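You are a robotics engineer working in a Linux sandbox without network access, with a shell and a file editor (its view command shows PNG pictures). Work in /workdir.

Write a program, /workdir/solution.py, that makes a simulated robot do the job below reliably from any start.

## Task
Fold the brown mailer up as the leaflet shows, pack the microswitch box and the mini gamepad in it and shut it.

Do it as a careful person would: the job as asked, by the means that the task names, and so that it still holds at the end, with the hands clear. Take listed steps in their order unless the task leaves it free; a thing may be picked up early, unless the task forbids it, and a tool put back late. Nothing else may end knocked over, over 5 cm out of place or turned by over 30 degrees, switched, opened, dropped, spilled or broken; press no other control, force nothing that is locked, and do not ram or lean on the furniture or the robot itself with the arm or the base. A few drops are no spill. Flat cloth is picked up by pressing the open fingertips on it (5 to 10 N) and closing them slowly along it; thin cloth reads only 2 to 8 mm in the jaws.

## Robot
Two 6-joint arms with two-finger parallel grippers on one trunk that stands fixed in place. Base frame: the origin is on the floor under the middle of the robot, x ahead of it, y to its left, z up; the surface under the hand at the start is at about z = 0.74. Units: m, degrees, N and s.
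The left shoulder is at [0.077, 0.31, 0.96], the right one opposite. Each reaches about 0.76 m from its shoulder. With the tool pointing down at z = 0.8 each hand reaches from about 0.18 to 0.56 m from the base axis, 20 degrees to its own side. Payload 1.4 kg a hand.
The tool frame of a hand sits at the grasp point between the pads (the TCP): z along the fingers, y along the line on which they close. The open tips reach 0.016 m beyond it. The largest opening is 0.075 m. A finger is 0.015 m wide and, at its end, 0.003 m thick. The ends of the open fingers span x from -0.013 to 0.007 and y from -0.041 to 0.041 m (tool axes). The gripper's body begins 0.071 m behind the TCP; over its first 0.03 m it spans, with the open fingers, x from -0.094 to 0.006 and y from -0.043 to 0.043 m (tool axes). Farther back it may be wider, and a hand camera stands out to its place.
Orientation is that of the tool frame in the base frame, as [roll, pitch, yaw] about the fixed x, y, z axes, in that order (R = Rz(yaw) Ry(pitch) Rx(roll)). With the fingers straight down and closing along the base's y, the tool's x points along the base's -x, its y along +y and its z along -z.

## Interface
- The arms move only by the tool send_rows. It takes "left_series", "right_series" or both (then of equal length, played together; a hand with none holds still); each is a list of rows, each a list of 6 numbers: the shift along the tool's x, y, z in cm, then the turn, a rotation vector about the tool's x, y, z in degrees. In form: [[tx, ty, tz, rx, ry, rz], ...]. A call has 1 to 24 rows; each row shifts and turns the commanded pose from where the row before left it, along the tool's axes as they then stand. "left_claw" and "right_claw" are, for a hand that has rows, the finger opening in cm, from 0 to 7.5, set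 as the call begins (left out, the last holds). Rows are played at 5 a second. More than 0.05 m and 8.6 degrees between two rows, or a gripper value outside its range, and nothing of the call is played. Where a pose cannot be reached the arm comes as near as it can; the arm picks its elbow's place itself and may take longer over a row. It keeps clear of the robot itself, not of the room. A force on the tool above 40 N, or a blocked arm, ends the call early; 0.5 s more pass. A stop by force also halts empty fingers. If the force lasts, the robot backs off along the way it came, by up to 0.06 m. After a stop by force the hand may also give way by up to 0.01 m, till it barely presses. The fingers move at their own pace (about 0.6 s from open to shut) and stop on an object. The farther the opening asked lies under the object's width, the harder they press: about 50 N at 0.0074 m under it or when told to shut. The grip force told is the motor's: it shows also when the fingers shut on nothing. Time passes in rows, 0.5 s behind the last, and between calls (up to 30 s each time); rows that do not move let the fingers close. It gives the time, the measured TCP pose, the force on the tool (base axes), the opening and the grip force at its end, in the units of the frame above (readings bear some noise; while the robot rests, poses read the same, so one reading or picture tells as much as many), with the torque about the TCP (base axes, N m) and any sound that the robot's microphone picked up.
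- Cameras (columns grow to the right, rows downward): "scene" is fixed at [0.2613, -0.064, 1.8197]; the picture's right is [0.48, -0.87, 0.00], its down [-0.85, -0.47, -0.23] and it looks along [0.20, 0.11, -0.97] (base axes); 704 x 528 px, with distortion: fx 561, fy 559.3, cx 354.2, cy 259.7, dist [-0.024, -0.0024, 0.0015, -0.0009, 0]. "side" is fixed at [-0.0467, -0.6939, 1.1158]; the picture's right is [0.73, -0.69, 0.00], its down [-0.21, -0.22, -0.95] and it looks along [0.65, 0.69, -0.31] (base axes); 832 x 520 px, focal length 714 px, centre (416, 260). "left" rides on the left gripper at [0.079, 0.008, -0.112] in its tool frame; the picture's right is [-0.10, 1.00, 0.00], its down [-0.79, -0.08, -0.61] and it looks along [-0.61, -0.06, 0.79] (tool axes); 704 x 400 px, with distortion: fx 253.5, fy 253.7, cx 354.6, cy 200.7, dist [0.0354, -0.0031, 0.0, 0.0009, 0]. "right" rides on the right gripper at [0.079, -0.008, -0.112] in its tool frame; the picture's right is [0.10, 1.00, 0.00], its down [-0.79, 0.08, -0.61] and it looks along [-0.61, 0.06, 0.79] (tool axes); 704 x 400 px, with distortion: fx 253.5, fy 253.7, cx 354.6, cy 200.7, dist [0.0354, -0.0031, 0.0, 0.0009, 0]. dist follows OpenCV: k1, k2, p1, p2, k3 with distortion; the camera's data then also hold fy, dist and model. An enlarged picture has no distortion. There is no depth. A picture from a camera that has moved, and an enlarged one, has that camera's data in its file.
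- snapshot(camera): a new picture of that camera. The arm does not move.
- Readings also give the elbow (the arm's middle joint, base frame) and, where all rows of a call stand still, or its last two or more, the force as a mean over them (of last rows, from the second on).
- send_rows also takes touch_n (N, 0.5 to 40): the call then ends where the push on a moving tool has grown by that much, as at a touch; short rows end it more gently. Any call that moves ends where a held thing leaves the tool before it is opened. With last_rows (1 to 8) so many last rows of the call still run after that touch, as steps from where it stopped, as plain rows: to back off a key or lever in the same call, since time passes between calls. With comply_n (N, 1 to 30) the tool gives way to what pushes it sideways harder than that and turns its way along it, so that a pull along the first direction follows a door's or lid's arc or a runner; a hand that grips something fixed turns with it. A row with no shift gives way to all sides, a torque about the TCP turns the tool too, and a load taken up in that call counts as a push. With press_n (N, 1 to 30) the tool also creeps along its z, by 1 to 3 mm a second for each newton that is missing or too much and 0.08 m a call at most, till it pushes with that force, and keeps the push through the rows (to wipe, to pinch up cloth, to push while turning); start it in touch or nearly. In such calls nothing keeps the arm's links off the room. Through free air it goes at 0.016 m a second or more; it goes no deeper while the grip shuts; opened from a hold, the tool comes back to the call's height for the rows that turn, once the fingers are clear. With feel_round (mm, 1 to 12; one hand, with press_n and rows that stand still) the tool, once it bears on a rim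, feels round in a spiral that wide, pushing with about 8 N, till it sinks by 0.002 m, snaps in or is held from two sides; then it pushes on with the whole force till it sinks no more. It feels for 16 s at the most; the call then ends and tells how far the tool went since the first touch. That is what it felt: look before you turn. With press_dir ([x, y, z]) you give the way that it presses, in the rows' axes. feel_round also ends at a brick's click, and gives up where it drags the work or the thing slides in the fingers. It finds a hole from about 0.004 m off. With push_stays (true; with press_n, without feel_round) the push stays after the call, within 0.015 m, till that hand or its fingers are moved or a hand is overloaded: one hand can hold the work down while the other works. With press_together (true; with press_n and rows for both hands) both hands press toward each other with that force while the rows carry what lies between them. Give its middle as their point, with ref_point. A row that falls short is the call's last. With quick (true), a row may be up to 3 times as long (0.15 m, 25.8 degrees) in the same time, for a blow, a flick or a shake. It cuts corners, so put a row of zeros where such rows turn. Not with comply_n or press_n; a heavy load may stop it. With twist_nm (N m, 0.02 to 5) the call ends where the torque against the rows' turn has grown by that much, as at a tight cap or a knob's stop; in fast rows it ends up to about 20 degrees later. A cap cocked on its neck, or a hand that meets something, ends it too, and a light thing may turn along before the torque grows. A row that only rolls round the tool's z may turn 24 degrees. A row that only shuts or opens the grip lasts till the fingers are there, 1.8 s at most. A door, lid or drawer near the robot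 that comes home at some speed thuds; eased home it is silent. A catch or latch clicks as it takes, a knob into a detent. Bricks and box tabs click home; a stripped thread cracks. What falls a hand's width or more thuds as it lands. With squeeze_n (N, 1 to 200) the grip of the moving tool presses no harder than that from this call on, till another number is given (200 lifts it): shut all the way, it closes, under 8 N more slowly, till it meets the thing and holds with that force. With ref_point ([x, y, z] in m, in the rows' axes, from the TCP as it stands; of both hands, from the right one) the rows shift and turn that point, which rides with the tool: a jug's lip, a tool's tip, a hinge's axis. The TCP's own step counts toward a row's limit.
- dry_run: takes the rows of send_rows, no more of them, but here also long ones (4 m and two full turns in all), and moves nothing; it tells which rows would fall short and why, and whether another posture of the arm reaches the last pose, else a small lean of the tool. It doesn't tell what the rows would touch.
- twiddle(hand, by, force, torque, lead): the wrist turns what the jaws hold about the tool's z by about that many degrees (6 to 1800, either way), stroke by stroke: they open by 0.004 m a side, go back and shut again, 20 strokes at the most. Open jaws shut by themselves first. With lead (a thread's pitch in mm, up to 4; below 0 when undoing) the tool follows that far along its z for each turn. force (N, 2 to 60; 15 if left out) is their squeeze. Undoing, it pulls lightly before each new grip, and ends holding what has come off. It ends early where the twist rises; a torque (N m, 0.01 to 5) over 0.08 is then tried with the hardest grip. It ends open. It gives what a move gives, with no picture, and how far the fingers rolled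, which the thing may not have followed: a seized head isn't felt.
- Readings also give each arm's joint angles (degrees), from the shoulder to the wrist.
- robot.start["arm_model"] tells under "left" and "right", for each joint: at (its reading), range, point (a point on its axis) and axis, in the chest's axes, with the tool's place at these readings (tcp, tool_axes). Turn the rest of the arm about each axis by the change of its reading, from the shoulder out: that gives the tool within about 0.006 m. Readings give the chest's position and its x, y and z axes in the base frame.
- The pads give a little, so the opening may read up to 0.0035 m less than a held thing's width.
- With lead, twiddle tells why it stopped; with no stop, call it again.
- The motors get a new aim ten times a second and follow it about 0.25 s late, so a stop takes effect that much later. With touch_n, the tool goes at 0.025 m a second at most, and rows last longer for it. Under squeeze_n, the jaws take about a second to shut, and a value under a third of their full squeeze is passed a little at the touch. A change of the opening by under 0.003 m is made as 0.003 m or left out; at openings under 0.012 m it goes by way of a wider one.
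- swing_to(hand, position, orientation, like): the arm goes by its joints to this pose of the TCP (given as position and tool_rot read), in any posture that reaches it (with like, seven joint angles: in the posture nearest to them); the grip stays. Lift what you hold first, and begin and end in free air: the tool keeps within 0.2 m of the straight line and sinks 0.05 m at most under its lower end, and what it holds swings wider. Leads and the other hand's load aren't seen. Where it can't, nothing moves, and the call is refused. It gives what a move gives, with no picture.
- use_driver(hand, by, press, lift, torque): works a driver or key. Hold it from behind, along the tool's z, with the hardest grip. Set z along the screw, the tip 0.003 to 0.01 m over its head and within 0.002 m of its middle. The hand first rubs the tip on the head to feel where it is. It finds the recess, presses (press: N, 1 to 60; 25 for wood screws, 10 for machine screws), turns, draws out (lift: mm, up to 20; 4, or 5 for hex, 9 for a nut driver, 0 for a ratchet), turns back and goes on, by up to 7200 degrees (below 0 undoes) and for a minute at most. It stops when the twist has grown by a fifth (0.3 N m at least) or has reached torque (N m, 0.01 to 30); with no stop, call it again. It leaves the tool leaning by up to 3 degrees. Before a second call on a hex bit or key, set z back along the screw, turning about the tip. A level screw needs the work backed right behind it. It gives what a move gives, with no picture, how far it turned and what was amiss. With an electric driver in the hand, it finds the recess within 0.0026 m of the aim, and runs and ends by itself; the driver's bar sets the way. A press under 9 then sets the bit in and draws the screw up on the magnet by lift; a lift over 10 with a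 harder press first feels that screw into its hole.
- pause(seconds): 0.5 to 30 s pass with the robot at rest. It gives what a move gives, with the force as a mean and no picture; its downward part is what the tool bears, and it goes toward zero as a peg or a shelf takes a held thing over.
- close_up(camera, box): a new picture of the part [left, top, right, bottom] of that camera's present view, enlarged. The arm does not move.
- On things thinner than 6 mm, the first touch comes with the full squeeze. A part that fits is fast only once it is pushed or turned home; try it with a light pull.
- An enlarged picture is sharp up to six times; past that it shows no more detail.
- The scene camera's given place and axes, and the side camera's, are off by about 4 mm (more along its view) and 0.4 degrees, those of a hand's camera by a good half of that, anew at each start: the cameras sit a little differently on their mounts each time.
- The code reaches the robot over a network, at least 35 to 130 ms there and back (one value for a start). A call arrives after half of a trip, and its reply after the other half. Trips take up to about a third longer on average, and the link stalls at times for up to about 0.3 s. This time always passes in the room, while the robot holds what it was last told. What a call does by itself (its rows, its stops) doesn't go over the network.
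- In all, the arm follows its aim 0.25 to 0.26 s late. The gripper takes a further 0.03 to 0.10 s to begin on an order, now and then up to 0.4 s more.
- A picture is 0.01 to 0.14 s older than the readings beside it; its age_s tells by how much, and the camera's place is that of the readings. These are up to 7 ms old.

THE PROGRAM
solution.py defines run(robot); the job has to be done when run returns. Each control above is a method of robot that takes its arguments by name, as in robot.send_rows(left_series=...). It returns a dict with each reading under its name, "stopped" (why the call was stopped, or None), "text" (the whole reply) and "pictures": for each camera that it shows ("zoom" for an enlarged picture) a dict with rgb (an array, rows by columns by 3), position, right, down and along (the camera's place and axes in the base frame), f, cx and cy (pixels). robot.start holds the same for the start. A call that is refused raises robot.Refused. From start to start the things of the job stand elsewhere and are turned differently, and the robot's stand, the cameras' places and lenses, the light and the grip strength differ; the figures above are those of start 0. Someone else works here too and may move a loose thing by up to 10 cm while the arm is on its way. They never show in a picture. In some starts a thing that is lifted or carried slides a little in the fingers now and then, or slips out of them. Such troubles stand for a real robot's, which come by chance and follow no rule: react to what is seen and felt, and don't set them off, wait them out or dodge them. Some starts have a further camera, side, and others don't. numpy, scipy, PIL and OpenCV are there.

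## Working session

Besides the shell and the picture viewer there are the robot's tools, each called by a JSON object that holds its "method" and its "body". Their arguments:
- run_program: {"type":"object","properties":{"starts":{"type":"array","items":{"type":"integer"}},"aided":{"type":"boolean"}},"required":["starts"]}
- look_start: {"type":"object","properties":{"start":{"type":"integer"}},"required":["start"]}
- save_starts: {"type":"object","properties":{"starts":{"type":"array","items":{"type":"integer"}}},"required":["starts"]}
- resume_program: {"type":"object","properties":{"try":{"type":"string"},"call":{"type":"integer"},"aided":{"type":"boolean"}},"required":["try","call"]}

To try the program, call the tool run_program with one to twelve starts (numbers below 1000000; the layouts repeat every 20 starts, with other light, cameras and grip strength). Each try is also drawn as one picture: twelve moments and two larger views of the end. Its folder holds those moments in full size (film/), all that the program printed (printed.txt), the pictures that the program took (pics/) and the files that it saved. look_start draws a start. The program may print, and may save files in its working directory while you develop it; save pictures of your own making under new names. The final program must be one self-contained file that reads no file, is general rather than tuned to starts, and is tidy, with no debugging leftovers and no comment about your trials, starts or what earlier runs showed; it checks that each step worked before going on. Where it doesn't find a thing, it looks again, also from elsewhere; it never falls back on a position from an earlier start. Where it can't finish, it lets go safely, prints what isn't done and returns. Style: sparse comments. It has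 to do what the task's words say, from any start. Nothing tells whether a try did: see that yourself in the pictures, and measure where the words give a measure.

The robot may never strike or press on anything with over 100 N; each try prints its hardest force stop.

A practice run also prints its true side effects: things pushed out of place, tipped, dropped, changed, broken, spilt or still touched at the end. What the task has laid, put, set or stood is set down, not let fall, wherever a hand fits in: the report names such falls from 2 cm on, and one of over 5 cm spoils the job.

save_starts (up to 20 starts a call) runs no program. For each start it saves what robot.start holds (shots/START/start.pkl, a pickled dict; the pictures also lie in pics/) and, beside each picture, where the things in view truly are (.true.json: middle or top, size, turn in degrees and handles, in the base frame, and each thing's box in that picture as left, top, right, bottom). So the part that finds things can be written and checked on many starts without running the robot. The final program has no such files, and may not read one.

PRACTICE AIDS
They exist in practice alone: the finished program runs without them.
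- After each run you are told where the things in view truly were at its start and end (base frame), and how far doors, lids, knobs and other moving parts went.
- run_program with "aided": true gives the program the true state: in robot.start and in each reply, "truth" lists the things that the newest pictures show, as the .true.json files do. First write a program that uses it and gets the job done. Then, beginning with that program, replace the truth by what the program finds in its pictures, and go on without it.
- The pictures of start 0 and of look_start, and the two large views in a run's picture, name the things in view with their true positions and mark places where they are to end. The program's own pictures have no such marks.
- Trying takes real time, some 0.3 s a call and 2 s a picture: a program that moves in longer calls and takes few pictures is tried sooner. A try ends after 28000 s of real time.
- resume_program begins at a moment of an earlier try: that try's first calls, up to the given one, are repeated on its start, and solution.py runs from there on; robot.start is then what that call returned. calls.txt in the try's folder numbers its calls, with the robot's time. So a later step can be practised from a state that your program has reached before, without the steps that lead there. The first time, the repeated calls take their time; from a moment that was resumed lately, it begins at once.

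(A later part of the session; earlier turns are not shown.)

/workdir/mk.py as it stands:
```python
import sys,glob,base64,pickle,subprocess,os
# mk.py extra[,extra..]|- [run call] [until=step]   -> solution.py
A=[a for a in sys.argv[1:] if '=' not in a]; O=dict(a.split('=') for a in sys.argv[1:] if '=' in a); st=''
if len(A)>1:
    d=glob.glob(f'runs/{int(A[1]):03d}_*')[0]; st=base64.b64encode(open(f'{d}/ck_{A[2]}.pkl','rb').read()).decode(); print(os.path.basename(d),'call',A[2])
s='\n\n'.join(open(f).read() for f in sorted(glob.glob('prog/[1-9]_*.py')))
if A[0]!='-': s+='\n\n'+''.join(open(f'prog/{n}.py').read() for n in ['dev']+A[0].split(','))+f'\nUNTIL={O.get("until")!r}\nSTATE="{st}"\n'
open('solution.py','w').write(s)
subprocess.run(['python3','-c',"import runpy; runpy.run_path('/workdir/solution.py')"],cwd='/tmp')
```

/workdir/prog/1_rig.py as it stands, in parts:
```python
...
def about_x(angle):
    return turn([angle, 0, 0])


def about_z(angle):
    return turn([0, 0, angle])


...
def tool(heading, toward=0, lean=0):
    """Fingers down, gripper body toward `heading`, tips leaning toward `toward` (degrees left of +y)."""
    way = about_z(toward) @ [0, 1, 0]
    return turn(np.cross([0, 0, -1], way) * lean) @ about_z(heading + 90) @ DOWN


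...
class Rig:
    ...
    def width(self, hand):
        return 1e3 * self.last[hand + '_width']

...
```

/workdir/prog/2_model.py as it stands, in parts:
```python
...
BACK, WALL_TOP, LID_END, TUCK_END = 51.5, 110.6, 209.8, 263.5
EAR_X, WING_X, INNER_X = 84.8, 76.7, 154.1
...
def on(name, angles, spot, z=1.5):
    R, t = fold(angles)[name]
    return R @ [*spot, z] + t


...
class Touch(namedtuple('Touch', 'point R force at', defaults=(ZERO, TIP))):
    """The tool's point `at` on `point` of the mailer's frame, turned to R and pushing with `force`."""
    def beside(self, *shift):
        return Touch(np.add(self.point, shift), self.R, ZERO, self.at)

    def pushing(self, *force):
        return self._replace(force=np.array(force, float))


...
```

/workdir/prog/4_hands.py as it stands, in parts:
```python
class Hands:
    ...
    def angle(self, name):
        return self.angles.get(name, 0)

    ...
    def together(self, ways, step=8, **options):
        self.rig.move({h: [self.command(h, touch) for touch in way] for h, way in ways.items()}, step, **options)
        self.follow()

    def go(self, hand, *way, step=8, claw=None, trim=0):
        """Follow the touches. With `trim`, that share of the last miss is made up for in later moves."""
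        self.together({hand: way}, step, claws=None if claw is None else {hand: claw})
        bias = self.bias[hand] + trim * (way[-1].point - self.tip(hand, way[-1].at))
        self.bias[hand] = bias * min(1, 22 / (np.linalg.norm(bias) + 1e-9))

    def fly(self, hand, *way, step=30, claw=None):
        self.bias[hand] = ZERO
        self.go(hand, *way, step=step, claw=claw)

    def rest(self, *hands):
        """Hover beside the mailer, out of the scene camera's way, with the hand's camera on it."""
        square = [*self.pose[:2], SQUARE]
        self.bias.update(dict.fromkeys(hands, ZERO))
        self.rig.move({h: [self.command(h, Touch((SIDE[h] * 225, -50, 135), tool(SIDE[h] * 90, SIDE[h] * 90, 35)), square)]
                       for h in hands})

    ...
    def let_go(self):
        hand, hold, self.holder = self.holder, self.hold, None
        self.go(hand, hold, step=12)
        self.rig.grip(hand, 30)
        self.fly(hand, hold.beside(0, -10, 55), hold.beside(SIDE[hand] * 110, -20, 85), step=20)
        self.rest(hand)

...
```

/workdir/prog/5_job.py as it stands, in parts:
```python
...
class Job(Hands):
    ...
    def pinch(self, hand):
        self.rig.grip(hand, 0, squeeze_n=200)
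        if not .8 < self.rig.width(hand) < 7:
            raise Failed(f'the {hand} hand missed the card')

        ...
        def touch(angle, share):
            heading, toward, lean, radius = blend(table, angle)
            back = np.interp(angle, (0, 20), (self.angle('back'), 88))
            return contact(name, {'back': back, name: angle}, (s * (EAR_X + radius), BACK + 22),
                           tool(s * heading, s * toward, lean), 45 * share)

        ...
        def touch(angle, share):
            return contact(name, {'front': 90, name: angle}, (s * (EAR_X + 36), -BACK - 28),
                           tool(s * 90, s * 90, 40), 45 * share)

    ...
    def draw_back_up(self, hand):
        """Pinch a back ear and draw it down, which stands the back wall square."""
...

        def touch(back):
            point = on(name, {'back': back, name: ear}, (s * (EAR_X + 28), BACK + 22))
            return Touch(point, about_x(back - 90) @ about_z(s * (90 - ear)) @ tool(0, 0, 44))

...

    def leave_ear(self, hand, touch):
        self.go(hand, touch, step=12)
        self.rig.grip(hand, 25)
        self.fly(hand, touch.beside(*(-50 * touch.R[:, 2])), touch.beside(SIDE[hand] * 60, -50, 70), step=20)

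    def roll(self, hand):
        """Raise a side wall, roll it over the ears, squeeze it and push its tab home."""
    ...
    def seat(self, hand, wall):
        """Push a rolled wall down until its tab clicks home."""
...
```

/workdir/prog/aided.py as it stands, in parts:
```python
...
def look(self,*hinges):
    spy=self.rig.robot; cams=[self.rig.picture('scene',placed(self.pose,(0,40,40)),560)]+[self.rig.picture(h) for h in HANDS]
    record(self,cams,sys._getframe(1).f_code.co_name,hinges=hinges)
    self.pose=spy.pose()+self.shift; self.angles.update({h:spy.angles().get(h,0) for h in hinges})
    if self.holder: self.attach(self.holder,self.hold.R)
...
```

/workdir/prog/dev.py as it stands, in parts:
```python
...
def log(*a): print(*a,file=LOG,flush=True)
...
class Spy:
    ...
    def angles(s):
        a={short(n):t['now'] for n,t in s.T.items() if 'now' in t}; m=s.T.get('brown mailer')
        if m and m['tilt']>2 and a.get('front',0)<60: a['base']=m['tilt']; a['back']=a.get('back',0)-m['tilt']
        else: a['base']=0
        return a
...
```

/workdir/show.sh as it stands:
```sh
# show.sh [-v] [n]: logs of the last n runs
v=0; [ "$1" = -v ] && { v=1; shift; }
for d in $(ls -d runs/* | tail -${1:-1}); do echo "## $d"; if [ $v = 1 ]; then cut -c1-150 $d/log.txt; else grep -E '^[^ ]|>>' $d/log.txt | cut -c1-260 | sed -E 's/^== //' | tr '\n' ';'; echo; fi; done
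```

View /workdir/runs/061_start7/film.png

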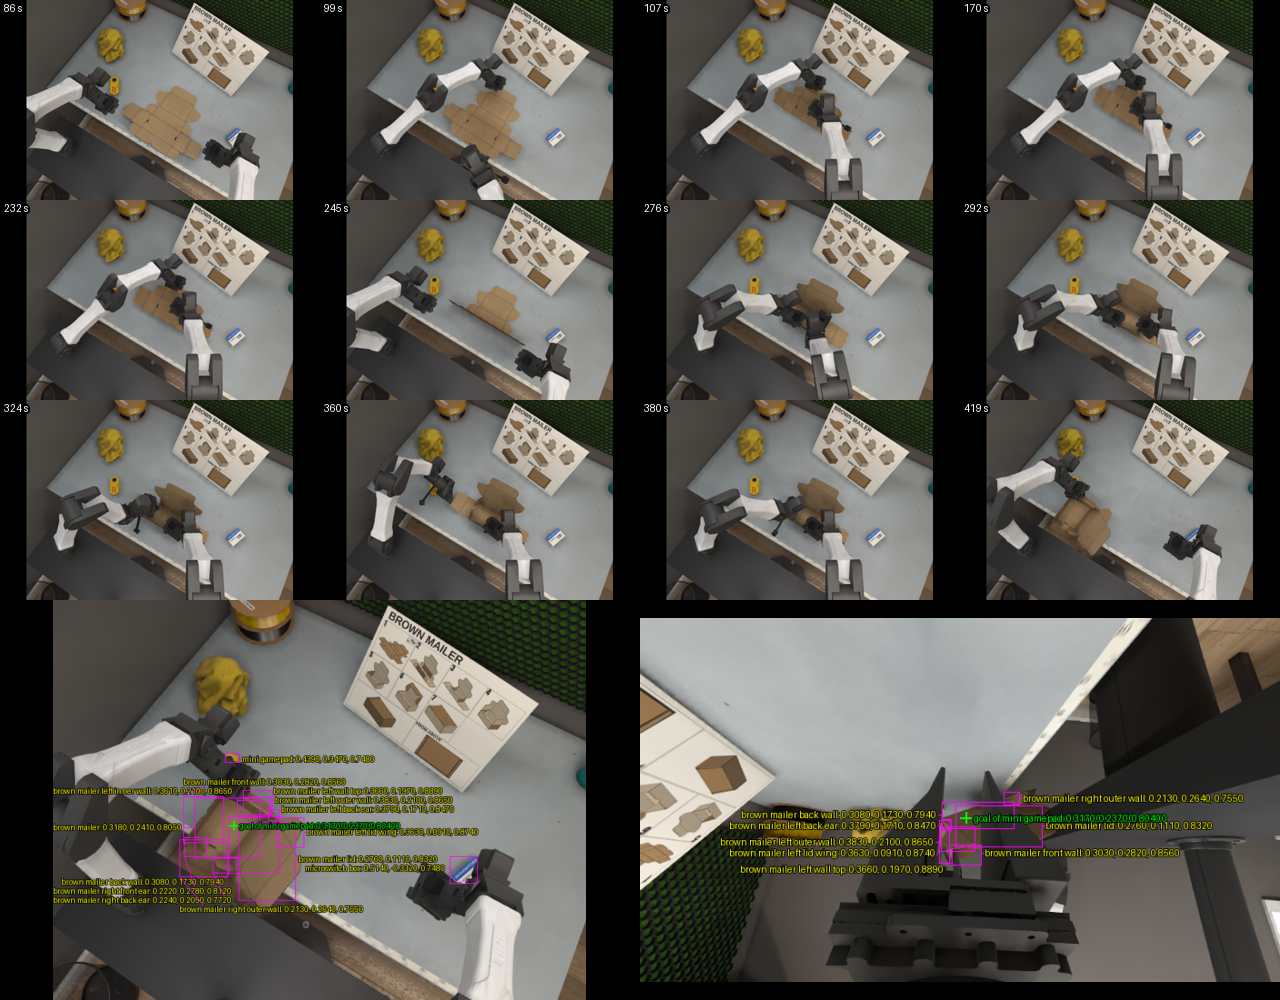

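```bash
cd /workdir
python3 - <<'E'
import re
s=open('prog/5_job.py').read()
a=s.index("        def touch(back):\n            point = on(name"); b=s.index("    def leave_ear")
s=s[:a]+'''        def touch(back, force=0):
            point = on(name, {'back': back, name: ear}, (s * (EAR_X + 34), BACK + 22))
            R = about_x(back - 90) @ about_z(s * (90 - ear)) @ tool(0, 0, 44)
            return Touch(point, R).pushing(0, -.4 * force, -force)

        first = touch(self.angle('back'))
        self.fly(hand, first.beside(*(-85 * first.R[:, 2])), first.beside(*(-45 * first.R[:, 2])), claw=32)
        self.fly(hand, first, step=15)
        self.pinch(hand)
        self.go(hand, *[touch(a, force) for a, force in zip(np.linspace(self.angle('back'), 90, 4), (2, 8, 14, 18))], step=6)
        self.angles['back'] = 90
        return touch(90)

'''+s[b:]
open('prog/5_job.py','w').write(s)
E
cat > prog/x.py <<'E'
def steps(job):
    def a():
        job.wall=tuple(job.roll('left')); wall=Touch(*job.wall)
        job.go('left', wall.pushing(0, 0, -8))
    def b():
        job.let_go(); job.look('back', 'front', 'right back ear')
        job.ear=tuple(job.draw_back_up('right'))
    def c():
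        wall=Touch(*job.wall)
        log('F',job.rig.last['left_finger_force'])
        for S in (30,24,19,15,12,9,7,5):
            job.together({'left':[wall.pushing(0,0,-8)]*5},claws={'left':0},squeeze_n=S); log('S',S,job.rig.last['left_finger_force'],job.rig.robot.angles()['back'],job.rig.robot.angles()['front'])
    return [(0,0)]*11+[('a',a),('b',b),('c',c)]
E
python3 mk.py aided,x 60 145
```

```text
060_start7 call 145
```

{"method": "resume_program", "body": {"try": "060_start7", "call": 145, "aided": true}}

```text
start 7: the program ran to its end; ended at 410 s after 34 calls; force stops 0; side effects: mailer right back ear is still touched; mailer left side is still touched; mailer left inner is still touched; picture: runs/062_start7/film.png
truly, at the start (base frame, m): brown mailer middle [0.412, -0.028, 0.741], turned -83.0 degrees; microswitch box middle [0.514, -0.332, 0.748], turned -22.0 degrees; brown mailer inside top [0.416, -0.027, 0.743], turned -83.0 degrees; mini gamepad middle [0.439, 0.347, 0.748], turned -146.0 degrees; brown mailer right front ear middle [0.347, -0.145, 0.741], turned to -0.0 degrees (shut 90.0, open 0.0); brown mailer front wall middle [0.332, -0.038, 0.741], turned to 0.0 degrees (shut 90.0, open 0.0); brown mailer right outer wall middle [0.428, -0.145, 0.741], turned to -0.0 degrees (shut 90.0, open 0.0); brown mailer right wall top middle [0.432, -0.177, 0.741], turned to -0.0 degrees (shut 90.0, open 0.0); brown mailer right inner wall middle [0.436, -0.209, 0.741], turned to -0.0 degrees (shut 90.0, open 0.0); brown mailer left front ear middle [0.32, 0.069, 0.741], turned to -0.0 degrees (shut 90.0, open 0.0); brown mailer right back ear middle [0.505, -0.124, 0.741], turned to 0.0 degrees (shut 90.0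, open 0.0); brown mailer back wall middle [0.493, -0.017, 0.741], turned to -0.0 degrees (shut 90.0, open 0.0); brown mailer left outer wall middle [0.397, 0.089, 0.741], turned to -0.0 degrees (shut 90.0, open 0.0); brown mailer left wall top middle [0.393, 0.122, 0.741], turned to -0.0 degrees (shut 90.0, open 0.0); brown mailer left back ear middle [0.477, 0.089, 0.741], turned to 0.0 degrees (shut 90.0, open 0.0); brown mailer right lid wing middle [0.584, -0.105, 0.741], turned to 0.0 degrees (shut 90.0, open 0.0)
truly, at the end (base frame, m): brown mailer middle [0.424, -0.001, 0.741], turned -92.0 degrees; microswitch box middle [0.514, -0.332, 0.748], turned -22.0 degrees; brown mailer inside top [0.428, -0.001, 0.743], turned -92.0 degrees; mini gamepad middle [0.439, 0.347, 0.748], turned -146.0 degrees; brown mailer left front ear middle [0.397, 0.085, 0.77], turned to 89.9 degrees (shut 90.0, open 0.0); brown mailer left outer wall middle [0.426, 0.087, 0.771], turned to 90.5 degrees (shut 90.0, open 0.0); brown mailer left inner wall middle [0.426, 0.081, 0.775], turned to 122.5 degrees (shut 90.0, open 0.0); brown mailer right back ear middle [0.464, -0.092, 0.776], turned to 78.8 degrees (shut 90.0, open 0.0); brown mailer left wall top middle [0.426, 0.084, 0.802], turned to 56.8 degrees (shut 90.0, open 0.0); brown mailer right front ear middle [0.391, -0.09, 0.77], turned to 78.7 degrees (shut 90.0, open 0.0); brown mailer right outer wall middle [0.42, -0.119, 0.742], turned to 0.5 degrees (shut 90.0, open 0.0); brown mailer left back ear middle [0.469, 0.082, 0.776], turned to 90.0 degrees (shut 90.0, open 0.0); brown mailer right wall top middle [0.419, -0.152, 0.742], turned to -0.0 degrees (shut 90.0, open 0.0); brown mailer front wall middle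 [0.372, 0.0, 0.771], turned to 88.9 degrees (shut 90.0, open 0.0); brown mailer right lid wing middle [0.517, -0.103, 0.841], turned to 0.1 degrees (shut 90.0, open 0.0); brown mailer right inner wall middle [0.418, -0.184, 0.742], turned to -0.0 degrees (shut 90.0, open 0.0)
truly, parts that move: brown mailer right front ear turns from 90 (shut) to 0 (open) degrees: -0 at the start, -0 to 78.7 on the way, 78.7 at the end; brown mailer front wall turns from 90 (shut) to 0 (open) degrees: 0 at the start, 0 to 89.4 on the way, 88.9 at the end; brown mailer right outer wall turns from 90 (shut) to 0 (open) degrees: -0 at the start, -0 to 0.5 on the way, 0.5 at the end; brown mailer right wall top turns from 90 (shut) to 0 (open) degrees: -0 at the start, -0 to -0 on the way, -0 at the end; brown mailer right inner wall turns from 90 (shut) to 0 (open) degrees: -0 at the start, -0 to -0 on the way, -0 at the end; brown mailer left front ear turns from 90 (shut) to 0 (open) degrees: -0 at the start, -0 to 90.1 on the way, 89.9 at the end; brown mailer right back ear turns from 90 (shut) to 0 (open) degrees: 0 at the start, 0 to 78.8 on the way, 78.8 at the end; brown mailer back wall turns from 90 (shut) to 0 (open) degrees: -0 at the start, -0 to 66.4 on the way, 65.2 at the end
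```

```bash
cd /workdir; sh show.sh -v | tail -n +13
```

```text
  roll l(-75 -12 22)e(-1 0 2)F(0 0 1)w30 LI=107 LT=50
  roll l(-85 -12 22)e(0 1 3)F(-2 0 0)w9 LBE=90 LI=124 LO=90 LT=55
  a l(-85 -12 22)e(-3 -1 3)F(-2 2 -8)w9 
== 160 a t378 
  let_go r(38 -52 37)e(-2 0 1)F(-2 0 -3)w2 
  let_go r(148 -72 122)e(1 1 1)F(1 -3 0)w30 LT=57
  draw_back_up r(100 16 77)e(1 2 -1)F(-5 7 -1)w32 
  draw_back_up r(93 31 35)e(1 1 -2)F(-4 7 -1)w32 
  draw_back_up r(93 18 23)e(6 -13 -16)F(-2 -4 -12)w2 LI=122 RBE=79
== 171 b t396 
F 23.4
  c l(-85 -12 22)e(-3 2 3)F(0 1 -6)w8 
S 30 40.9 65.2 89.0
  c l(-85 -12 22)e(-3 2 3)F(0 2 -7)w8 
S 24 40.9 65.2 89.0
  c l(-85 -12 22)e(-3 2 3)F(1 2 -8)w8 
S 19 40.6 65.2 89.0
  c l(-85 -12 22)e(-3 2 3)F(1 2 -7)w8 
S 15 41.1 65.2 89.0
  c l(-85 -12 22)e(-3 2 3)F(1 2 -8)w8 
S 12 40.6 65.2 88.9
  c l(-85 -12 22)e(-3 2 3)F(0 3 -8)w8 
S 9 40.9 65.2 88.9
  c l(-85 -12 22)e(-3 2 3)F(0 3 -8)w8 
S 7 40.6 65.2 88.9
  c l(-85 -12 22)e(-3 2 3)F(1 1 -8)w8 
S 5 40.8 65.2 88.9
== 179 c t410 
end back=65 front=89 LBE=90 LFE=90 LI=122 LO=90 LT=57 RBE=79 RFE=79 |424 -1 -92
```

```bash
cd /workdir; cat > prog/x.py <<'E'
def steps(job):
    def c():
        wall=Touch(*job.wall)
        for S in (7.1,4,8,4,9,4,10):
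            job.together({'left':[wall.pushing(0,0,-8)]*8},claws={'left':S}); log('S',S,job.rig.last['left_finger_force'],job.rig.width('left'),job.rig.robot.angles()['back'],job.rig.robot.angles()['front'])
    return [(0,0)]*13+[('c',c)]
E
python3 mk.py aided,x 62 171
```

```text
062_start7 call 171
```

{"method": "resume_program", "body": {"try": "062_start7", "call": 171, "aided": true}}

```text
start 7: the program ran to its end; ended at 423 s after 7 calls; force stops 0; side effects: mailer right back ear is still touched; mailer left side is still touched; mailer left inner is still touched; picture: runs/063_start7/film.png
truly, at the start (base frame, m): brown mailer middle [0.412, -0.028, 0.741], turned -83.0 degrees; microswitch box middle [0.514, -0.332, 0.748], turned -22.0 degrees; brown mailer inside top [0.416, -0.027, 0.743], turned -83.0 degrees; mini gamepad middle [0.439, 0.347, 0.748], turned -146.0 degrees; brown mailer right front ear middle [0.347, -0.145, 0.741], turned to -0.0 degrees (shut 90.0, open 0.0); brown mailer front wall middle [0.332, -0.038, 0.741], turned to 0.0 degrees (shut 90.0, open 0.0); brown mailer right outer wall middle [0.428, -0.145, 0.741], turned to -0.0 degrees (shut 90.0, open 0.0); brown mailer right wall top middle [0.432, -0.177, 0.741], turned to -0.0 degrees (shut 90.0, open 0.0); brown mailer right inner wall middle [0.436, -0.209, 0.741], turned to -0.0 degrees (shut 90.0, open 0.0); brown mailer left front ear middle [0.32, 0.069, 0.741], turned to -0.0 degrees (shut 90.0, open 0.0); brown mailer right back ear middle [0.505, -0.124, 0.741], turned to 0.0 degrees (shut 90.0, open 0.0); brown mailer back wall middle [0.493, -0.017, 0.741], turned to -0.0 degrees (shut 90.0, open 0.0); brown mailer left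 outer wall middle [0.397, 0.089, 0.741], turned to -0.0 degrees (shut 90.0, open 0.0); brown mailer left wall top middle [0.393, 0.122, 0.741], turned to -0.0 degrees (shut 90.0, open 0.0); brown mailer left back ear middle [0.477, 0.089, 0.741], turned to 0.0 degrees (shut 90.0, open 0.0); brown mailer right lid wing middle [0.584, -0.105, 0.741], turned to 0.0 degrees (shut 90.0, open 0.0)
truly, at the end (base frame, m): brown mailer middle [0.423, 0.0, 0.741], turned -91.0 degrees; microswitch box middle [0.514, -0.332, 0.748], turned -22.0 degrees; brown mailer inside top [0.427, 0.0, 0.743], turned -91.0 degrees; mini gamepad middle [0.439, 0.347, 0.748], turned -146.0 degrees; brown mailer left front ear middle [0.39, 0.086, 0.773], turned to 89.8 degrees (shut 90.0, open 0.0); brown mailer left outer wall middle [0.425, 0.088, 0.771], turned to 90.3 degrees (shut 90.0, open 0.0); brown mailer right back ear middle [0.463, -0.09, 0.776], turned to 78.8 degrees (shut 90.0, open 0.0); brown mailer left inner wall middle [0.425, 0.079, 0.776], turned to 120.7 degrees (shut 90.0, open 0.0); brown mailer left wall top middle [0.425, 0.085, 0.803], turned to 52.3 degrees (shut 90.0, open 0.0); brown mailer right outer wall middle [0.42, -0.118, 0.742], turned to 0.4 degrees (shut 90.0, open 0.0); brown mailer right front ear middle [0.385, -0.088, 0.773], turned to 78.6 degrees (shut 90.0, open 0.0); brown mailer left back ear middle [0.468, 0.084, 0.776], turned to 89.8 degrees (shut 90.0, open 0.0); brown mailer right wall top middle [0.419, -0.151, 0.742], turned to -0.0 degrees (shut 90.0, open 0.0); brown mailer front wall middle [0.366, 0.002, 0.77], turned to 78.6 degrees (shut 90.0, open 0.0); brown mailer right lid wing middle [0.517, -0.101, 0.841], turned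 to 0.1 degrees (shut 90.0, open 0.0); brown mailer right inner wall middle [0.418, -0.183, 0.742], turned to -0.0 degrees (shut 90.0, open 0.0)
truly, parts that move: brown mailer right front ear turns from 90 (shut) to 0 (open) degrees: -0 at the start, -0 to 78.7 on the way, 78.6 at the end; brown mailer front wall turns from 90 (shut) to 0 (open) degrees: 0 at the start, 0 to 89.4 on the way, 78.6 at the end; brown mailer right outer wall turns from 90 (shut) to 0 (open) degrees: -0 at the start, -0 to 0.5 on the way, 0.4 at the end; brown mailer right wall top turns from 90 (shut) to 0 (open) degrees: -0 at the start, -0 to -0 on the way, -0 at the end; brown mailer right inner wall turns from 90 (shut) to 0 (open) degrees: -0 at the start, -0 to -0 on the way, -0 at the end; brown mailer left front ear turns from 90 (shut) to 0 (open) degrees: -0 at the start, -0 to 90.1 on the way, 89.8 at the end; brown mailer right back ear turns from 90 (shut) to 0 (open) degrees: 0 at the start, 0 to 78.8 on the way, 78.8 at the end; brown mailer back wall turns from 90 (shut) to 0 (open) degrees: -0 at the start, -0 to 66.4 on the way, 65.2 at the end
```

```bash
cd /workdir; sh show.sh -v
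```

```text
## runs/063_start7
  c l(-85 -12 22)e(-3 2 3)F(0 1 -8)w9 back=65 front=89 LBE=90 LFE=90 LI=122 LO=90 LT=57 RBE=79 RFE=79 |424 -1 -92
S 7.1 24.2 8.6 65.2 89.0
  c l(-85 -12 22)e(-3 2 3)F(0 2 -7)w9 
S 4 23.7 8.6 65.2 88.9
  c l(-85 -12 22)e(-3 2 3)F(0 2 -7)w9 
S 8 23.7 8.6 65.2 88.9
  c l(-85 -12 22)e(-2 2 3)F(0 1 -7)w9 
S 4 24.5 8.6 65.2 88.8
  c l(-85 -12 22)e(-2 3 4)F(0 2 -6)w8 front=83
S 9 55.7 8.200000000000001 65.2 82.7
  c l(-85 -12 22)e(-2 3 4)F(1 2 -6)w8 
S 4 57.0 8.200000000000001 65.2 82.7
  c l(-85 -12 22)e(-4 4 5)F(3 4 -9)w14 front=79 LT=53
S 10 6.0 14.0 65.2 78.6
== 178 c t423 
end back=65 front=79 LBE=90 LFE=90 LI=121 LO=90 LT=53 RBE=79 RFE=79 |423 0 -91
```

```bash
cd /workdir
cat > prog/x.py <<'E'
def steps(job):
    def p():
        job.leave_ear('left',job.draw_back_up('left')); job.rest('left'); job.look('back','left back ear')
    def a():
        job.wall=tuple(job.roll('left')); wall=Touch(*job.wall)
        job.go('left', wall.pushing(0, 0, -8))
    def b():
        job.let_go(); job.look('back', 'front', 'right back ear')
        job.ear=tuple(job.draw_back_up('right'))
    def c():
        log('click',job.seat('left',Touch(*job.wall)))
    return [(0,0)]*11+[('p',p),('a',a),('b',b),('c',c)]
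E
python3 mk.py aided,x 60 145
```

```text
060_start7 call 145
```

{"method": "resume_program", "body": {"try": "060_start7", "call": 145, "aided": true}}

```text
start 7: the program ran to its end; ended at 422 s after 41 calls; force stops 0; side effects: mailer left front ear is still touched; mailer right back ear is still touched; picture: runs/064_start7/film.png
truly, at the start (base frame, m): brown mailer middle [0.412, -0.028, 0.741], turned -83.0 degrees; microswitch box middle [0.514, -0.332, 0.748], turned -22.0 degrees; brown mailer inside top [0.416, -0.027, 0.743], turned -83.0 degrees; mini gamepad middle [0.439, 0.347, 0.748], turned -146.0 degrees; brown mailer right front ear middle [0.347, -0.145, 0.741], turned to -0.0 degrees (shut 90.0, open 0.0); brown mailer front wall middle [0.332, -0.038, 0.741], turned to 0.0 degrees (shut 90.0, open 0.0); brown mailer right outer wall middle [0.428, -0.145, 0.741], turned to -0.0 degrees (shut 90.0, open 0.0); brown mailer right wall top middle [0.432, -0.177, 0.741], turned to -0.0 degrees (shut 90.0, open 0.0); brown mailer right inner wall middle [0.436, -0.209, 0.741], turned to -0.0 degrees (shut 90.0, open 0.0); brown mailer left front ear middle [0.32, 0.069, 0.741], turned to -0.0 degrees (shut 90.0, open 0.0); brown mailer right back ear middle [0.505, -0.124, 0.741], turned to 0.0 degrees (shut 90.0, open 0.0); brown mailer back wall middle [0.493, -0.017, 0.741], turned to -0.0 degrees (shut 90.0, open 0.0); brown mailer left outer wall middle [0.397, 0.089, 0.741], turned to -0.0 degrees (shut 90.0, open 0.0); brown mailer left wall top middle [0.393, 0.122, 0.741], turned to -0.0 degrees (shut 90.0, open 0.0); brown mailer left back ear middle [0.477, 0.089, 0.741], turned to 0.0 degrees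 (shut 90.0, open 0.0); brown mailer right lid wing middle [0.584, -0.105, 0.741], turned to 0.0 degrees (shut 90.0, open 0.0)
truly, at the end (base frame, m): brown mailer middle [0.424, 0.002, 0.742], turned -93.0 degrees; microswitch box middle [0.514, -0.332, 0.748], turned -22.0 degrees; brown mailer inside top [0.428, 0.002, 0.743], turned -93.0 degrees; mini gamepad middle [0.439, 0.347, 0.748], turned -146.0 degrees; brown mailer right back ear middle [0.45, -0.089, 0.769], turned to 75.3 degrees (shut 90.0, open 0.0); brown mailer left front ear middle [0.378, 0.091, 0.778], turned to 87.1 degrees (shut 90.0, open 0.0); brown mailer right outer wall middle [0.419, -0.115, 0.742], turned to 0.3 degrees (shut 90.0, open 0.0); brown mailer left outer wall middle [0.43, 0.12, 0.743], turned to 3.6 degrees (shut 90.0, open 0.0); brown mailer left back ear middle [0.459, 0.092, 0.77], turned to 73.1 degrees (shut 90.0, open 0.0); brown mailer right front ear middle [0.369, -0.084, 0.777], turned to 78.6 degrees (shut 90.0, open 0.0); brown mailer right wall top middle [0.417, -0.148, 0.742], turned to -0.0 degrees (shut 90.0, open 0.0); brown mailer left wall top middle [0.432, 0.153, 0.747], turned to 27.1 degrees (shut 90.0, open 0.0); brown mailer right lid wing middle [0.471, -0.098, 0.851], turned to 0.1 degrees (shut 90.0, open 0.0); brown mailer right inner wall middle [0.416, -0.18, 0.742], turned to -0.0 degrees (shut 90.0, open 0.0); brown mailer front wall middle [0.355, 0.006, 0.765], turned to 52.2 degrees (shut 90.0, open 0.0); brown mailer left inner wall middle [0.433, 0.18, 0.763], turned to -0.9 degrees (shut 90.0, open 0.0)
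truly, parts that move: brown mailer right front ear turns from 90 (shut) to 0 (open) degrees: -0 at the start, -0 to 78.7 on the way, 78.6 at the end; brown mailer front wall turns from 90 (shut) to 0 (open) degrees: 0 at the start, 0 to 90.5 on the way, 52.2 at the end; brown mailer right outer wall turns from 90 (shut) to 0 (open) degrees: -0 at the start, -0 to 0.5 on the way, 0.3 at the end; brown mailer right wall top turns from 90 (shut) to 0 (open) degrees: -0 at the start, -0 to -0 on the way, -0 at the end; brown mailer right inner wall turns from 90 (shut) to 0 (open) degrees: -0 at the start, -0 to -0 on the way, -0 at the end; brown mailer left front ear turns from 90 (shut) to 0 (open) degrees: -0 at the start, -0 to 89.3 on the way, 87.1 at the end; brown mailer right back ear turns from 90 (shut) to 0 (open) degrees: 0 at the start, 0 to 76.3 on the way, 75.3 at the end; brown mailer back wall turns from 90 (shut) to 0 (open) degrees: -0 at the start, -0 to 79.7 on the way, 77.1 at the end
```

```bash
cd /workdir; sh show.sh -v
```

```text
## runs/064_start7
  draw_back_up l(-103 9 73)e(0 2 0)F(1 0 -3)w32 back=66 front=89 LBE=74 LFE=78 RBE=76 RFE=79 |423 -2 -90
  draw_back_up l(-94 27 33)e(-1 3 0)F(0 3 -1)w32 
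  draw_back_up l(-94 19 23)e(-3 -3 -6)F(3 -4 -16)w2 back=80
  leave_ear l(-94 19 23)e(-1 1 -4)F(3 1 -6)w2 
  leave_ear l(-154 -31 94)e(-2 -1 1)F(-4 -6 1)w25 back=78 LFE=73
== 156 p t366 
  roll l(-235 -30 8)e(0 1 1)F(-2 4 -4)w0 
  roll r(38 -51 63)e(0 0 0)F(0 0 5)w2 front=75 |422 1 -91
  roll l(-200 -30 6)e(4 1 4)F(0 5 -2)w0 
  roll l(-209 -7 35)e(5 -3 3)F(3 -2 2)w0 LI=2 LO=4 LT=2
  roll r(38 -51 37)e(0 0 1)F(0 1 -16)w2 front=90 LI=4 LO=7 LT=4 |424 -2 -91
  roll l(-144 -21 95)e(2 6 16)F(4 -5 5)w0 front=88 LFE=75 LI=13 LO=21 LT=53
  roll l(-127 -39 117)e(-6 1 -2)F(-1 -2 5)w0 LI=-1 LO=4 LT=27
  roll l(-61 -17 94)e(-6 12 5)F(0 -2 0)w44 
  roll l(-44 -17 67)e(16 21 23)F(2 1 -1)w44 
  roll l(-47 -17 45)e(24 13 18)F(-1 -2 0)w44 
  roll l(-68 -12 22)e(2 6 5)F(0 1 -3)w44 LFE=78
  roll l(-75 -12 22)e(-1 3 5)F(-1 -1 1)w30 LFE=86
  roll l(-85 -12 22)e(0 2 5)F(-3 -2 2)w3 LFE=89
  a l(-85 -12 22)e(-3 2 6)F(-1 -1 -5)w3 
== 171 a t397 
  let_go r(38 -51 37)e(-3 1 2)F(-2 2 2)w2 
  let_go r(148 -71 122)e(1 -1 1)F(2 -6 1)w30 front=68
  draw_back_up r(100 2 69)e(2 3 -2)F(-2 4 0)w32 front=66
  draw_back_up r(93 24 30)e(-1 3 -1)F(0 3 -1)w32 
  draw_back_up r(93 18 23)e(5 0 -4)F(0 -1 -9)w2 front=56 |424 2 -93
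== 182 b t415 
  seat l(-85 -12 19)e(0 16 12)F(0 1 -15)w4 
  seat l(-85 -12 19)e(-1 16 12)F(-1 0 -20)w8 front=54 LFE=87 LO=1
  seat l(-85 -12 19)e(-1 16 12)F(-1 0 -19)w8 
  seat l(-85 -12 22)e(-1 6 7)F(4 2 1)w9 front=52 LO=4
click False
== 186 c t422 
end back=77 front=52 LBE=73 LFE=88 LI=-1 LO=4 LT=27 RBE=75 RFE=79 |424 2 -93
```

```bash
cd /workdir
cat > prog/x.py <<'E'
def steps(job):
    def A(): a=job.rig.robot.angles(); log('   ',job.rig.last['left_finger_force'],job.rig.width('left'),a['back'],a['front'])
    def c():
        wall=Touch(*job.wall); ear=Touch(*job.ear)
        job.go('left',wall,wall,claw=20); A()
        job.go('right',*[ear.pushing(0,-9,-22)]*2); A()
        job.go('right',*[ear.beside(0,-2,-3).pushing(0,-12,-28)]*2); A()
        job.together({'left':[wall]*10},claws={'left':0},squeeze_n=14); A()
        job.go('left',wall.pushing(0,0,-10)); A()
        job.leave_ear('right',ear); A()
    def d():
        job.look('front','back'); s=1; hand='right'; R=tool(90,90,36)
        def t(a): return Touch(on('front',{'front':a},(40,-BACK-38)),about_x(90-a)@R)
        touch=t(job.angle('front'))
        job.fly(hand, touch.beside(s * 50, -10, 56), touch.beside(s * 20, -5, 36), touch, claw=35)
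        job.pinch(hand)
        job.go(hand,touch.pushing(0,0,-15)); A()
        job.go(hand,t(85).pushing(0,3,-18),t(92).pushing(0,5,-18)); A()
        job.go(hand,t(97).pushing(0,10,-20)); A()
    def e():
        wall=Touch(*job.wall)
        job.together({'left':[wall.pushing(0,0,-10)]*4},claws={'left':4},squeeze_n=200); A()
        log('click',job.seat('left',wall)); A()
    return [(0,0)]*13+[('c',c),('d',d),('e',e)]
E
python3 mk.py aided,x 62 171
```

```text
062_start7 call 171
```

{"method": "resume_program", "body": {"try": "062_start7", "call": 171, "aided": true}}

```text
start 7: the program ran to its end; ended at 433 s after 21 calls; force stops 0; side effects: mailer front is still touched; mailer left side is still touched; mailer left inner is still touched; picture: runs/065_start7/film.png
truly, at the start (base frame, m): brown mailer middle [0.412, -0.028, 0.741], turned -83.0 degrees; microswitch box middle [0.514, -0.332, 0.748], turned -22.0 degrees; brown mailer inside top [0.416, -0.027, 0.743], turned -83.0 degrees; mini gamepad middle [0.439, 0.347, 0.748], turned -146.0 degrees; brown mailer right front ear middle [0.347, -0.145, 0.741], turned to -0.0 degrees (shut 90.0, open 0.0); brown mailer front wall middle [0.332, -0.038, 0.741], turned to 0.0 degrees (shut 90.0, open 0.0); brown mailer right outer wall middle [0.428, -0.145, 0.741], turned to -0.0 degrees (shut 90.0, open 0.0); brown mailer right wall top middle [0.432, -0.177, 0.741], turned to -0.0 degrees (shut 90.0, open 0.0); brown mailer right inner wall middle [0.436, -0.209, 0.741], turned to -0.0 degrees (shut 90.0, open 0.0); brown mailer left front ear middle [0.32, 0.069, 0.741], turned to -0.0 degrees (shut 90.0, open 0.0); brown mailer right back ear middle [0.505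, -0.124, 0.741], turned to 0.0 degrees (shut 90.0, open 0.0); brown mailer back wall middle [0.493, -0.017, 0.741], turned to -0.0 degrees (shut 90.0, open 0.0); brown mailer left outer wall middle [0.397, 0.089, 0.741], turned to -0.0 degrees (shut 90.0, open 0.0); brown mailer left wall top middle [0.393, 0.122, 0.741], turned to -0.0 degrees (shut 90.0, open 0.0); brown mailer left back ear middle [0.477, 0.089, 0.741], turned to 0.0 degrees (shut 90.0, open 0.0); brown mailer right lid wing middle [0.584, -0.105, 0.741], turned to 0.0 degrees (shut 90.0, open 0.0)
truly, at the end (base frame, m): brown mailer middle [0.432, 0.005, 0.742], turned -89.0 degrees; microswitch box middle [0.514, -0.332, 0.748], turned -22.0 degrees; brown mailer inside top [0.436, 0.005, 0.743], turned -89.0 degrees; mini gamepad middle [0.439, 0.347, 0.748], turned -146.0 degrees; brown mailer left front ear middle [0.402, 0.09, 0.769], turned to 89.9 degrees (shut 90.0, open 0.0); brown mailer left outer wall middle [0.43, 0.093, 0.772], turned to 90.5 degrees (shut 90.0, open 0.0); brown mailer left inner wall middle [0.43, 0.087, 0.776], turned to 123.3 degrees (shut 90.0, open 0.0); brown mailer left wall top middle [0.43, 0.09, 0.803], turned to 55.3 degrees (shut 90.0, open 0.0); brown mailer right front ear middle [0.405, -0.085, 0.769], turned to 78.6 degrees (shut 90.0, open 0.0); brown mailer front wall middle [0.381, 0.004, 0.771], turned to 91.4 degrees (shut 90.0, open 0.0); brown mailer left back ear middle [0.473, 0.091, 0.777], turned to 90.0 degrees (shut 90.0, open 0.0); brown mailer right outer wall middle [0.434, -0.113, 0.742], turned to 0.4 degrees (shut 90.0, open 0.0); brown mailer right back ear middle [0.477, -0.084, 0.777], turned to 76.3 degrees (shut 90.0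, open 0.0); brown mailer back wall middle [0.496, 0.006, 0.769], turned to 65.2 degrees (shut 90.0, open 0.0); brown mailer right wall top middle [0.435, -0.146, 0.742], turned to -0.0 degrees (shut 90.0, open 0.0); brown mailer left lid wing middle [0.527, 0.105, 0.841], turned to 0.2 degrees (shut 90.0, open 0.0)
truly, parts that move: brown mailer right front ear turns from 90 (shut) to 0 (open) degrees: -0 at the start, -0 to 78.7 on the way, 78.6 at the end; brown mailer front wall turns from 90 (shut) to 0 (open) degrees: 0 at the start, 0 to 91.5 on the way, 91.4 at the end; brown mailer right outer wall turns from 90 (shut) to 0 (open) degrees: -0 at the start, -0 to 0.5 on the way, 0.4 at the end; brown mailer right wall top turns from 90 (shut) to 0 (open) degrees: -0 at the start, -0 to -0 on the way, -0 at the end; brown mailer right inner wall turns from 90 (shut) to 0 (open) degrees: -0 at the start, -0 to -0 on the way, -0 at the end; brown mailer left front ear turns from 90 (shut) to 0 (open) degrees: -0 at the start, -0 to 89.9 on the way, 89.9 at the end; brown mailer right back ear turns from 90 (shut) to 0 (open) degrees: 0 at the start, 0 to 78.9 on the way, 76.3 at the end; brown mailer back wall turns from 90 (shut) to 0 (open) degrees: -0 at the start, -0 to 65.7 on the way, 65.2 at the end
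```

```bash
cd /workdir; sh show.sh -v
```

```text
## runs/065_start7
  c l(-85 -12 22)e(-6 5 4)F(2 1 0)w21 back=65 front=78 LBE=90 LFE=90 LI=120 LO=90 LT=44 RBE=78 RFE=79 |422 1 -92
    9.0 21.1 65.2 77.6
  c r(93 18 23)e(8 -12 -15)F(-3 -1 -13)w2 
    8.2 21.1 65.2 77.6
  c r(93 16 20)e(7 -14 -18)F(-3 -3 -13)w2 
    7.4 21.1 65.2 77.6
  c l(-85 -12 22)e(-4 5 4)F(1 1 1)w20 
    9.9 19.5 65.2 77.6
  c l(-85 -12 22)e(-5 3 4)F(-1 1 -7)w17 LI=122 LT=48
    9.9 16.8 65.2 77.6
  leave_ear r(93 18 23)e(5 -11 -14)F(-2 0 -3)w2 
  leave_ear r(153 -32 94)e(2 -2 0)F(2 -1 1)w25 LT=50 RBE=76
    9.6 14.8 65.7 77.9
== 179 c t412 
  d r(40 -59 39)e(0 1 -1)F(-4 4 -3)w35 
  d r(40 -59 39)e(4 0 -2)F(0 -1 -16)w3 
    12.3 14.0 65.4 78.1
  d r(40 -50 39)e(2 -6 0)F(-1 6 -15)w3 front=86 |431 5 -89
    13.4 14.0 65.4 86.2
  d r(40 -47 39)e(0 -6 0)F(-2 10 -12)w3 front=92
    10.5 13.700000000000001 65.4 91.5
== 187 d t425 
  e l(-85 -12 22)e(-2 -5 5)F(-3 -6 -5)w9 LT=55
    31.8 9.0 65.3 91.5
  seat l(-85 -12 19)e(-1 -4 4)F(-2 -4 -16)w9 
  seat l(-85 -12 19)e(-1 -4 4)F(-3 -5 -18)w9 
  seat l(-85 -12 19)e(0 -3 4)F(-3 -5 -18)w9 
  seat l(-85 -12 22)e(0 -3 6)F(-1 -3 4)w9 
click False
    32.2 9.0 65.2 91.4
== 192 e t433 
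end back=65 front=91 LBE=90 LFE=90 LI=123 LO=90 LT=55 RBE=76 RFE=79 |432 5 -89
```

```bash
cd /workdir
cat runs/060_start7/log.txt | cut -c1-130 | grep -v '^$' | head -70; cat tmp/dry.py | head -50
```

```text
  crease_back l(-150 170 130)e(3 1 -1)F(0 12 1)w0 base=28 |351 3 -92
  press l(-40 243 12)e(0 0 -4)F(-1 -5 0)w0 
  press l(-40 243 4)e(2 3 -4)F(-1 -2 -6)w0 
  press l(-42 240 8)e(0 -2 -1)F(-2 -8 -12)w0 
  crease_back r(65 -112 116)e(-2 2 0)F(-5 1 0)w0 
  crease_back r(45 23 160)e(-1 -5 0)F(-5 9 0)w0 back=-8 base=80 front=3 lid=7
  crease_back r(45 110 65)e(2 -19 -14)F(-4 7 -3)w0 back=-2 base=137 lid=2
  crease_back r(45 122 53)e(1 -22 -17)F(-2 8 -5)w0 back=-11 base=149 front=-2 lid=11 RBE=-3
  wait 
  wait RBE=-5
  wait 
  wait 
  crease_back r(105 -37 156)e(3 -1 -1)F(3 -1 1)w0 back=0 base=82 lid=0
  crease_back l(-242 20 178)e(1 -1 2)F(1 -5 -1)w0 RBE=0
== 78 t2 t245 
  stand_walls l(-40 27 175)e(-2 1 -3)F(1 0 -2)w45 
  stand_walls l(-40 34 127)e(0 1 -2)F(-1 1 -2)w45 
  stand_walls l(-40 -52 26)e(-1 -1 -2)F(2 5 -8)w2 back=71 base=0 front=89
  stand_walls l(-39 -51 27)e(0 0 0)F(1 2 -12)w2 
== 86 t3 t257 
  shift l(-36 -51 28)e(0 0 0)F(1 0 -11)w2  |422 -2 -90
== 91 shift t263 
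  fold_flap r(131 73 27)e(0 1 -5)F(0 0 -1)w0 
  fold_flap r(114 31 26)e(0 0 2)F(0 -6 5)w0 back=82 RBE=42
  fold_flap r(94 16 24)e(2 -1 -2)F(-1 -3 0)w0 RBE=82
  fold_flap r(73 25 29)e(2 -1 -3)F(-1 3 2)w0 back=78 RBE=120
  fold_flap r(55 38 29)e(3 -4 -8)F(-6 5 -3)w0 back=66 RBE=149
  fold_flap r(105 21 25)e(2 -1 -3)F(2 -2 3)w0 RBE=76
  fold_flap r(165 -9 95)e(1 -1 0)F(1 -4 2)w0 
== 102 RBE t284 
  fold_flap r(131 -64 41)e(1 -1 -4)F(-1 0 -3)w0 
  fold_flap r(112 -31 50)e(4 6 -4)F(-2 4 -1)w0 RFE=34
  fold_flap r(94 -14 47)e(-1 3 0)F(-2 -1 0)w0 RFE=74
  fold_flap r(70 -19 50)e(0 0 -1)F(-2 1 0)w0 RFE=114
  fold_flap r(49 -34 47)e(1 0 2)F(-1 -1 0)w0 RFE=153
  fold_flap r(105 -21 47)e(1 0 2)F(1 -2 1)w0 RFE=79
  fold_flap r(185 -21 87)e(2 0 3)F(1 1 2)w0 
== 113 RFE t298 
  hold_front r(40 -50 34)e(-1 2 -2)F(-3 1 -4)w35 
  hold_front r(41 -52 36)e(4 0 0)F(0 -2 -12)w2 
  let_go l(-35 -52 27)e(2 0 0)F(2 3 -1)w2 
  let_go l(-145 -72 112)e(0 0 4)F(-2 -3 1)w30 
== 123 frontR0 t312 
  fold_flap l(-131 73 27)e(0 0 -4)F(0 -1 1)w0 
  fold_flap l(-114 31 26)e(0 0 3)F(2 -2 3)w0 back=76 LBE=42
  fold_flap l(-94 16 24)e(-1 0 0)F(2 -2 -2)w0 back=78 LBE=77
  fold_flap l(-73 25 29)e(-1 -2 -2)F(1 1 5)w0 back=76 LBE=113
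  fold_flap l(-55 38 29)e(0 -3 -5)F(7 5 -3)w0 back=67 LBE=145
  fold_flap l(-105 21 25)e(0 0 0)F(0 4 -5)w0 LBE=74
  fold_flap l(-165 -9 95)e(-1 -1 2)F(-1 -5 5)w0 
== 134 LBE t333 
  fold_flap l(-131 -64 41)e(-2 -1 -1)F(1 0 -3)w0 
  fold_flap l(-112 -31 50)e(-4 5 -2)F(1 4 -2)w0 LFE=34
  fold_flap l(-94 -14 47)e(1 4 2)F(3 5 -2)w0 LFE=71
  fold_flap l(-70 -19 50)e(1 0 0)F(2 0 -1)w0 LFE=110
  fold_flap l(-49 -34 47)e(-1 0 2)F(-1 -8 2)w0 LFE=153
  fold_flap l(-105 -21 47)e(-2 0 4)F(-1 -4 2)w0 LFE=78
  fold_flap l(-185 -21 87)e(0 1 5)F(-1 4 1)w0 
== 145 LFE t347 
  raise_back l(-62 135 190)e(0 0 -1)F(-2 -13 -1)w0 
  raise_back l(-58 38 210)e(1 0 4)F(0 -10 0)w0 back=93 lid=2
  wait 
  raise_back l(-62 124 196)e(-2 1 -1)F(2 14 2)w0 back=82
  raise_back l(-192 44 231)e(1 -2 4)F(0 -8 -1)w0 
== 154 raise t394 
  roll l(-235 -30 8)e(-1 1 0)F(-1 1 -2)w0 
  roll r(38 -51 63)e(0 0 0)F(-1 2 3)w2 back=78 front=74 |423 1 -91
  roll l(-200 -30 6)e(3 3 3)F(1 -1 0)w0 
  roll l(-209 -7 35)e(3 -3 3)F(3 -2 2)w0 LI=2 LO=4 LT=2
  roll r(38 -51 37)e(0 0 0)F(-2 0 -15)w2 front=89 LI=4 LO=8 LT=5 |427 -3 -91
# offline run of solution.py (aided build) with an ideal robot. usage: dry.py [edge=250] [from=step] [to=step]
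import sys,os,pickle,traceback
os.chdir('/tmp'); O=dict(a.split('=') for a in sys.argv[1:])
exec(compile(open('/workdir/solution.py').read(),'solution.py','exec'))
from scipy.spatial import cKDTree
log=lambda *a:None; st=pickle.load(open('/workdir/shots/7/start.pkl','rb'))
def seg(a,b,r):
    a,b=np.array(a,float),np.array(b,float); n=int(np.linalg.norm(b-a)/max(4,r*.5))+2
    return np.c_[np.linspace(a,b,n),np.full(n,r)]
def cloud(arm,tcp,R,w):
    F=FINGER[::3]; F=np.r_[F+[0,w/2,0],(F+[0,w/2,0])*[1,-1,1]]
    P={'finger':np.c_[F,np.zeros(len(F))],'body':np.array([(x,y,z,0) for x in np.linspace(-94,6,10) for y in np.linspace(-1,1,9)*max(40,w/2+23) for z in (-62,-80)]),
       'motor':seg((-44,0,-100),(-44,0,-175),30),'cam':np.r_[seg((-15,0,-105),(70,0,-118),9),[[85,0,-118,24]]]}
    P={k:np.c_[v[:,:3]@R.T+tcp,v[:,3]] for k,v in P.items()}
    q,m=arm.inverse(tcp,R); _,_,pts,ax=arm.forward(q); c=tcp+R@[-44,0,-166]; out=ax[4]*np.sign(ax[4]@(pts[4]-c))
    P['j5']=np.r_[seg(c+out*40,c+out*70,34),seg(c+out*60,pts[3]+out*30,28)]; P['j4']=seg(pts[3]-ax[3]*20,pts[3]+ax[3]*20,36); P['fore']=seg(pts[3],pts[2],38)
    return P,m
GRID={}
for n,p in PANELS.items():
    P=p.outline; g=np.stack(np.meshgrid(np.arange(P[:,0].min(),P[:,0].max(),4),np.arange(P[:,1].min(),P[:,1].max(),4)),-1).reshape(-1,2)
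    g=g[[cv2.pointPolygonTest(P,(float(a),float(b)),False)>=0 for a,b in g]]; GRID[n]=np.r_[np.c_[g,np.full(len(g),1.5)],EDGES[n][0]]
class Fake:
    start=dict(st,truth=[],text=''); Refused=Exception; n=0
    T={'mailer leaflet':{'centre':[(float(O.get('edge',250))+592)/1e3]}}
    def show(s,*a): return ''
    def __getattr__(s,k): return lambda **a:dict(Fake.start,pictures={},stopped=None)
class C2(Command): pass
cmd=Arm.command
def command(s,point,R,force=ZERO,at=TIP):
    c=C2(*cmd(s,point,R,force,at)); c.true=(point-R@at,R); return c
Arm.command=command
TRUE={}; W={'left':0,'right':0}; OUT={}; ON=[False]; LAST=[None]
def names(): return [(f.name,f.lineno) for f in traceback.extract_stack() if f.filename=='solution.py']
def warn(key,v):
    k=('/'.join(f'{n}:{l}' for n,l in names() if n not in('together','go','fly','<lambda>','<listcomp>','against_backstop')),key); OUT[k]=min(OUT.get(k,1e9),v)
def move(s,ways,step=0,swing=0,claws=None,**o):
    W.update(claws or {}); free=any(n in('fly','rest','station') for n,_ in names())
    if ON[0] and free:
        T=fold(job.angles); K={n:cKDTree(placed(job.pose,X@T[n][0].T+T[n][1])) for n,X in GRID.items()}
    for i in range(max(map(len,ways.values()))):
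        old=dict(TRUE)
        for h,w in ways.items():
            x=w[min(i,len(w)-1)]; s.aim[h]=x
            if hasattr(x,'true'): TRUE[h]=x.true
            if x.margin<5 and ON[0]: warn(f'{h[0]} p{i} margin',x.margin)
        if len(TRUE)==2 and len(old)==2 and ON[0]:
            for u in ((.25,.5,.75,1) if free else (1,)):
                C={}
                for h in TRUE:
                    p=old[h][0]+u*(TRUE[h][0]-old[h][0]); R=old[h][1]@turn(u*turn_of(old[h][1].T@TRUE[h][1])); C[h],m=cloud(s.arms[h],p,R,W[h])
```

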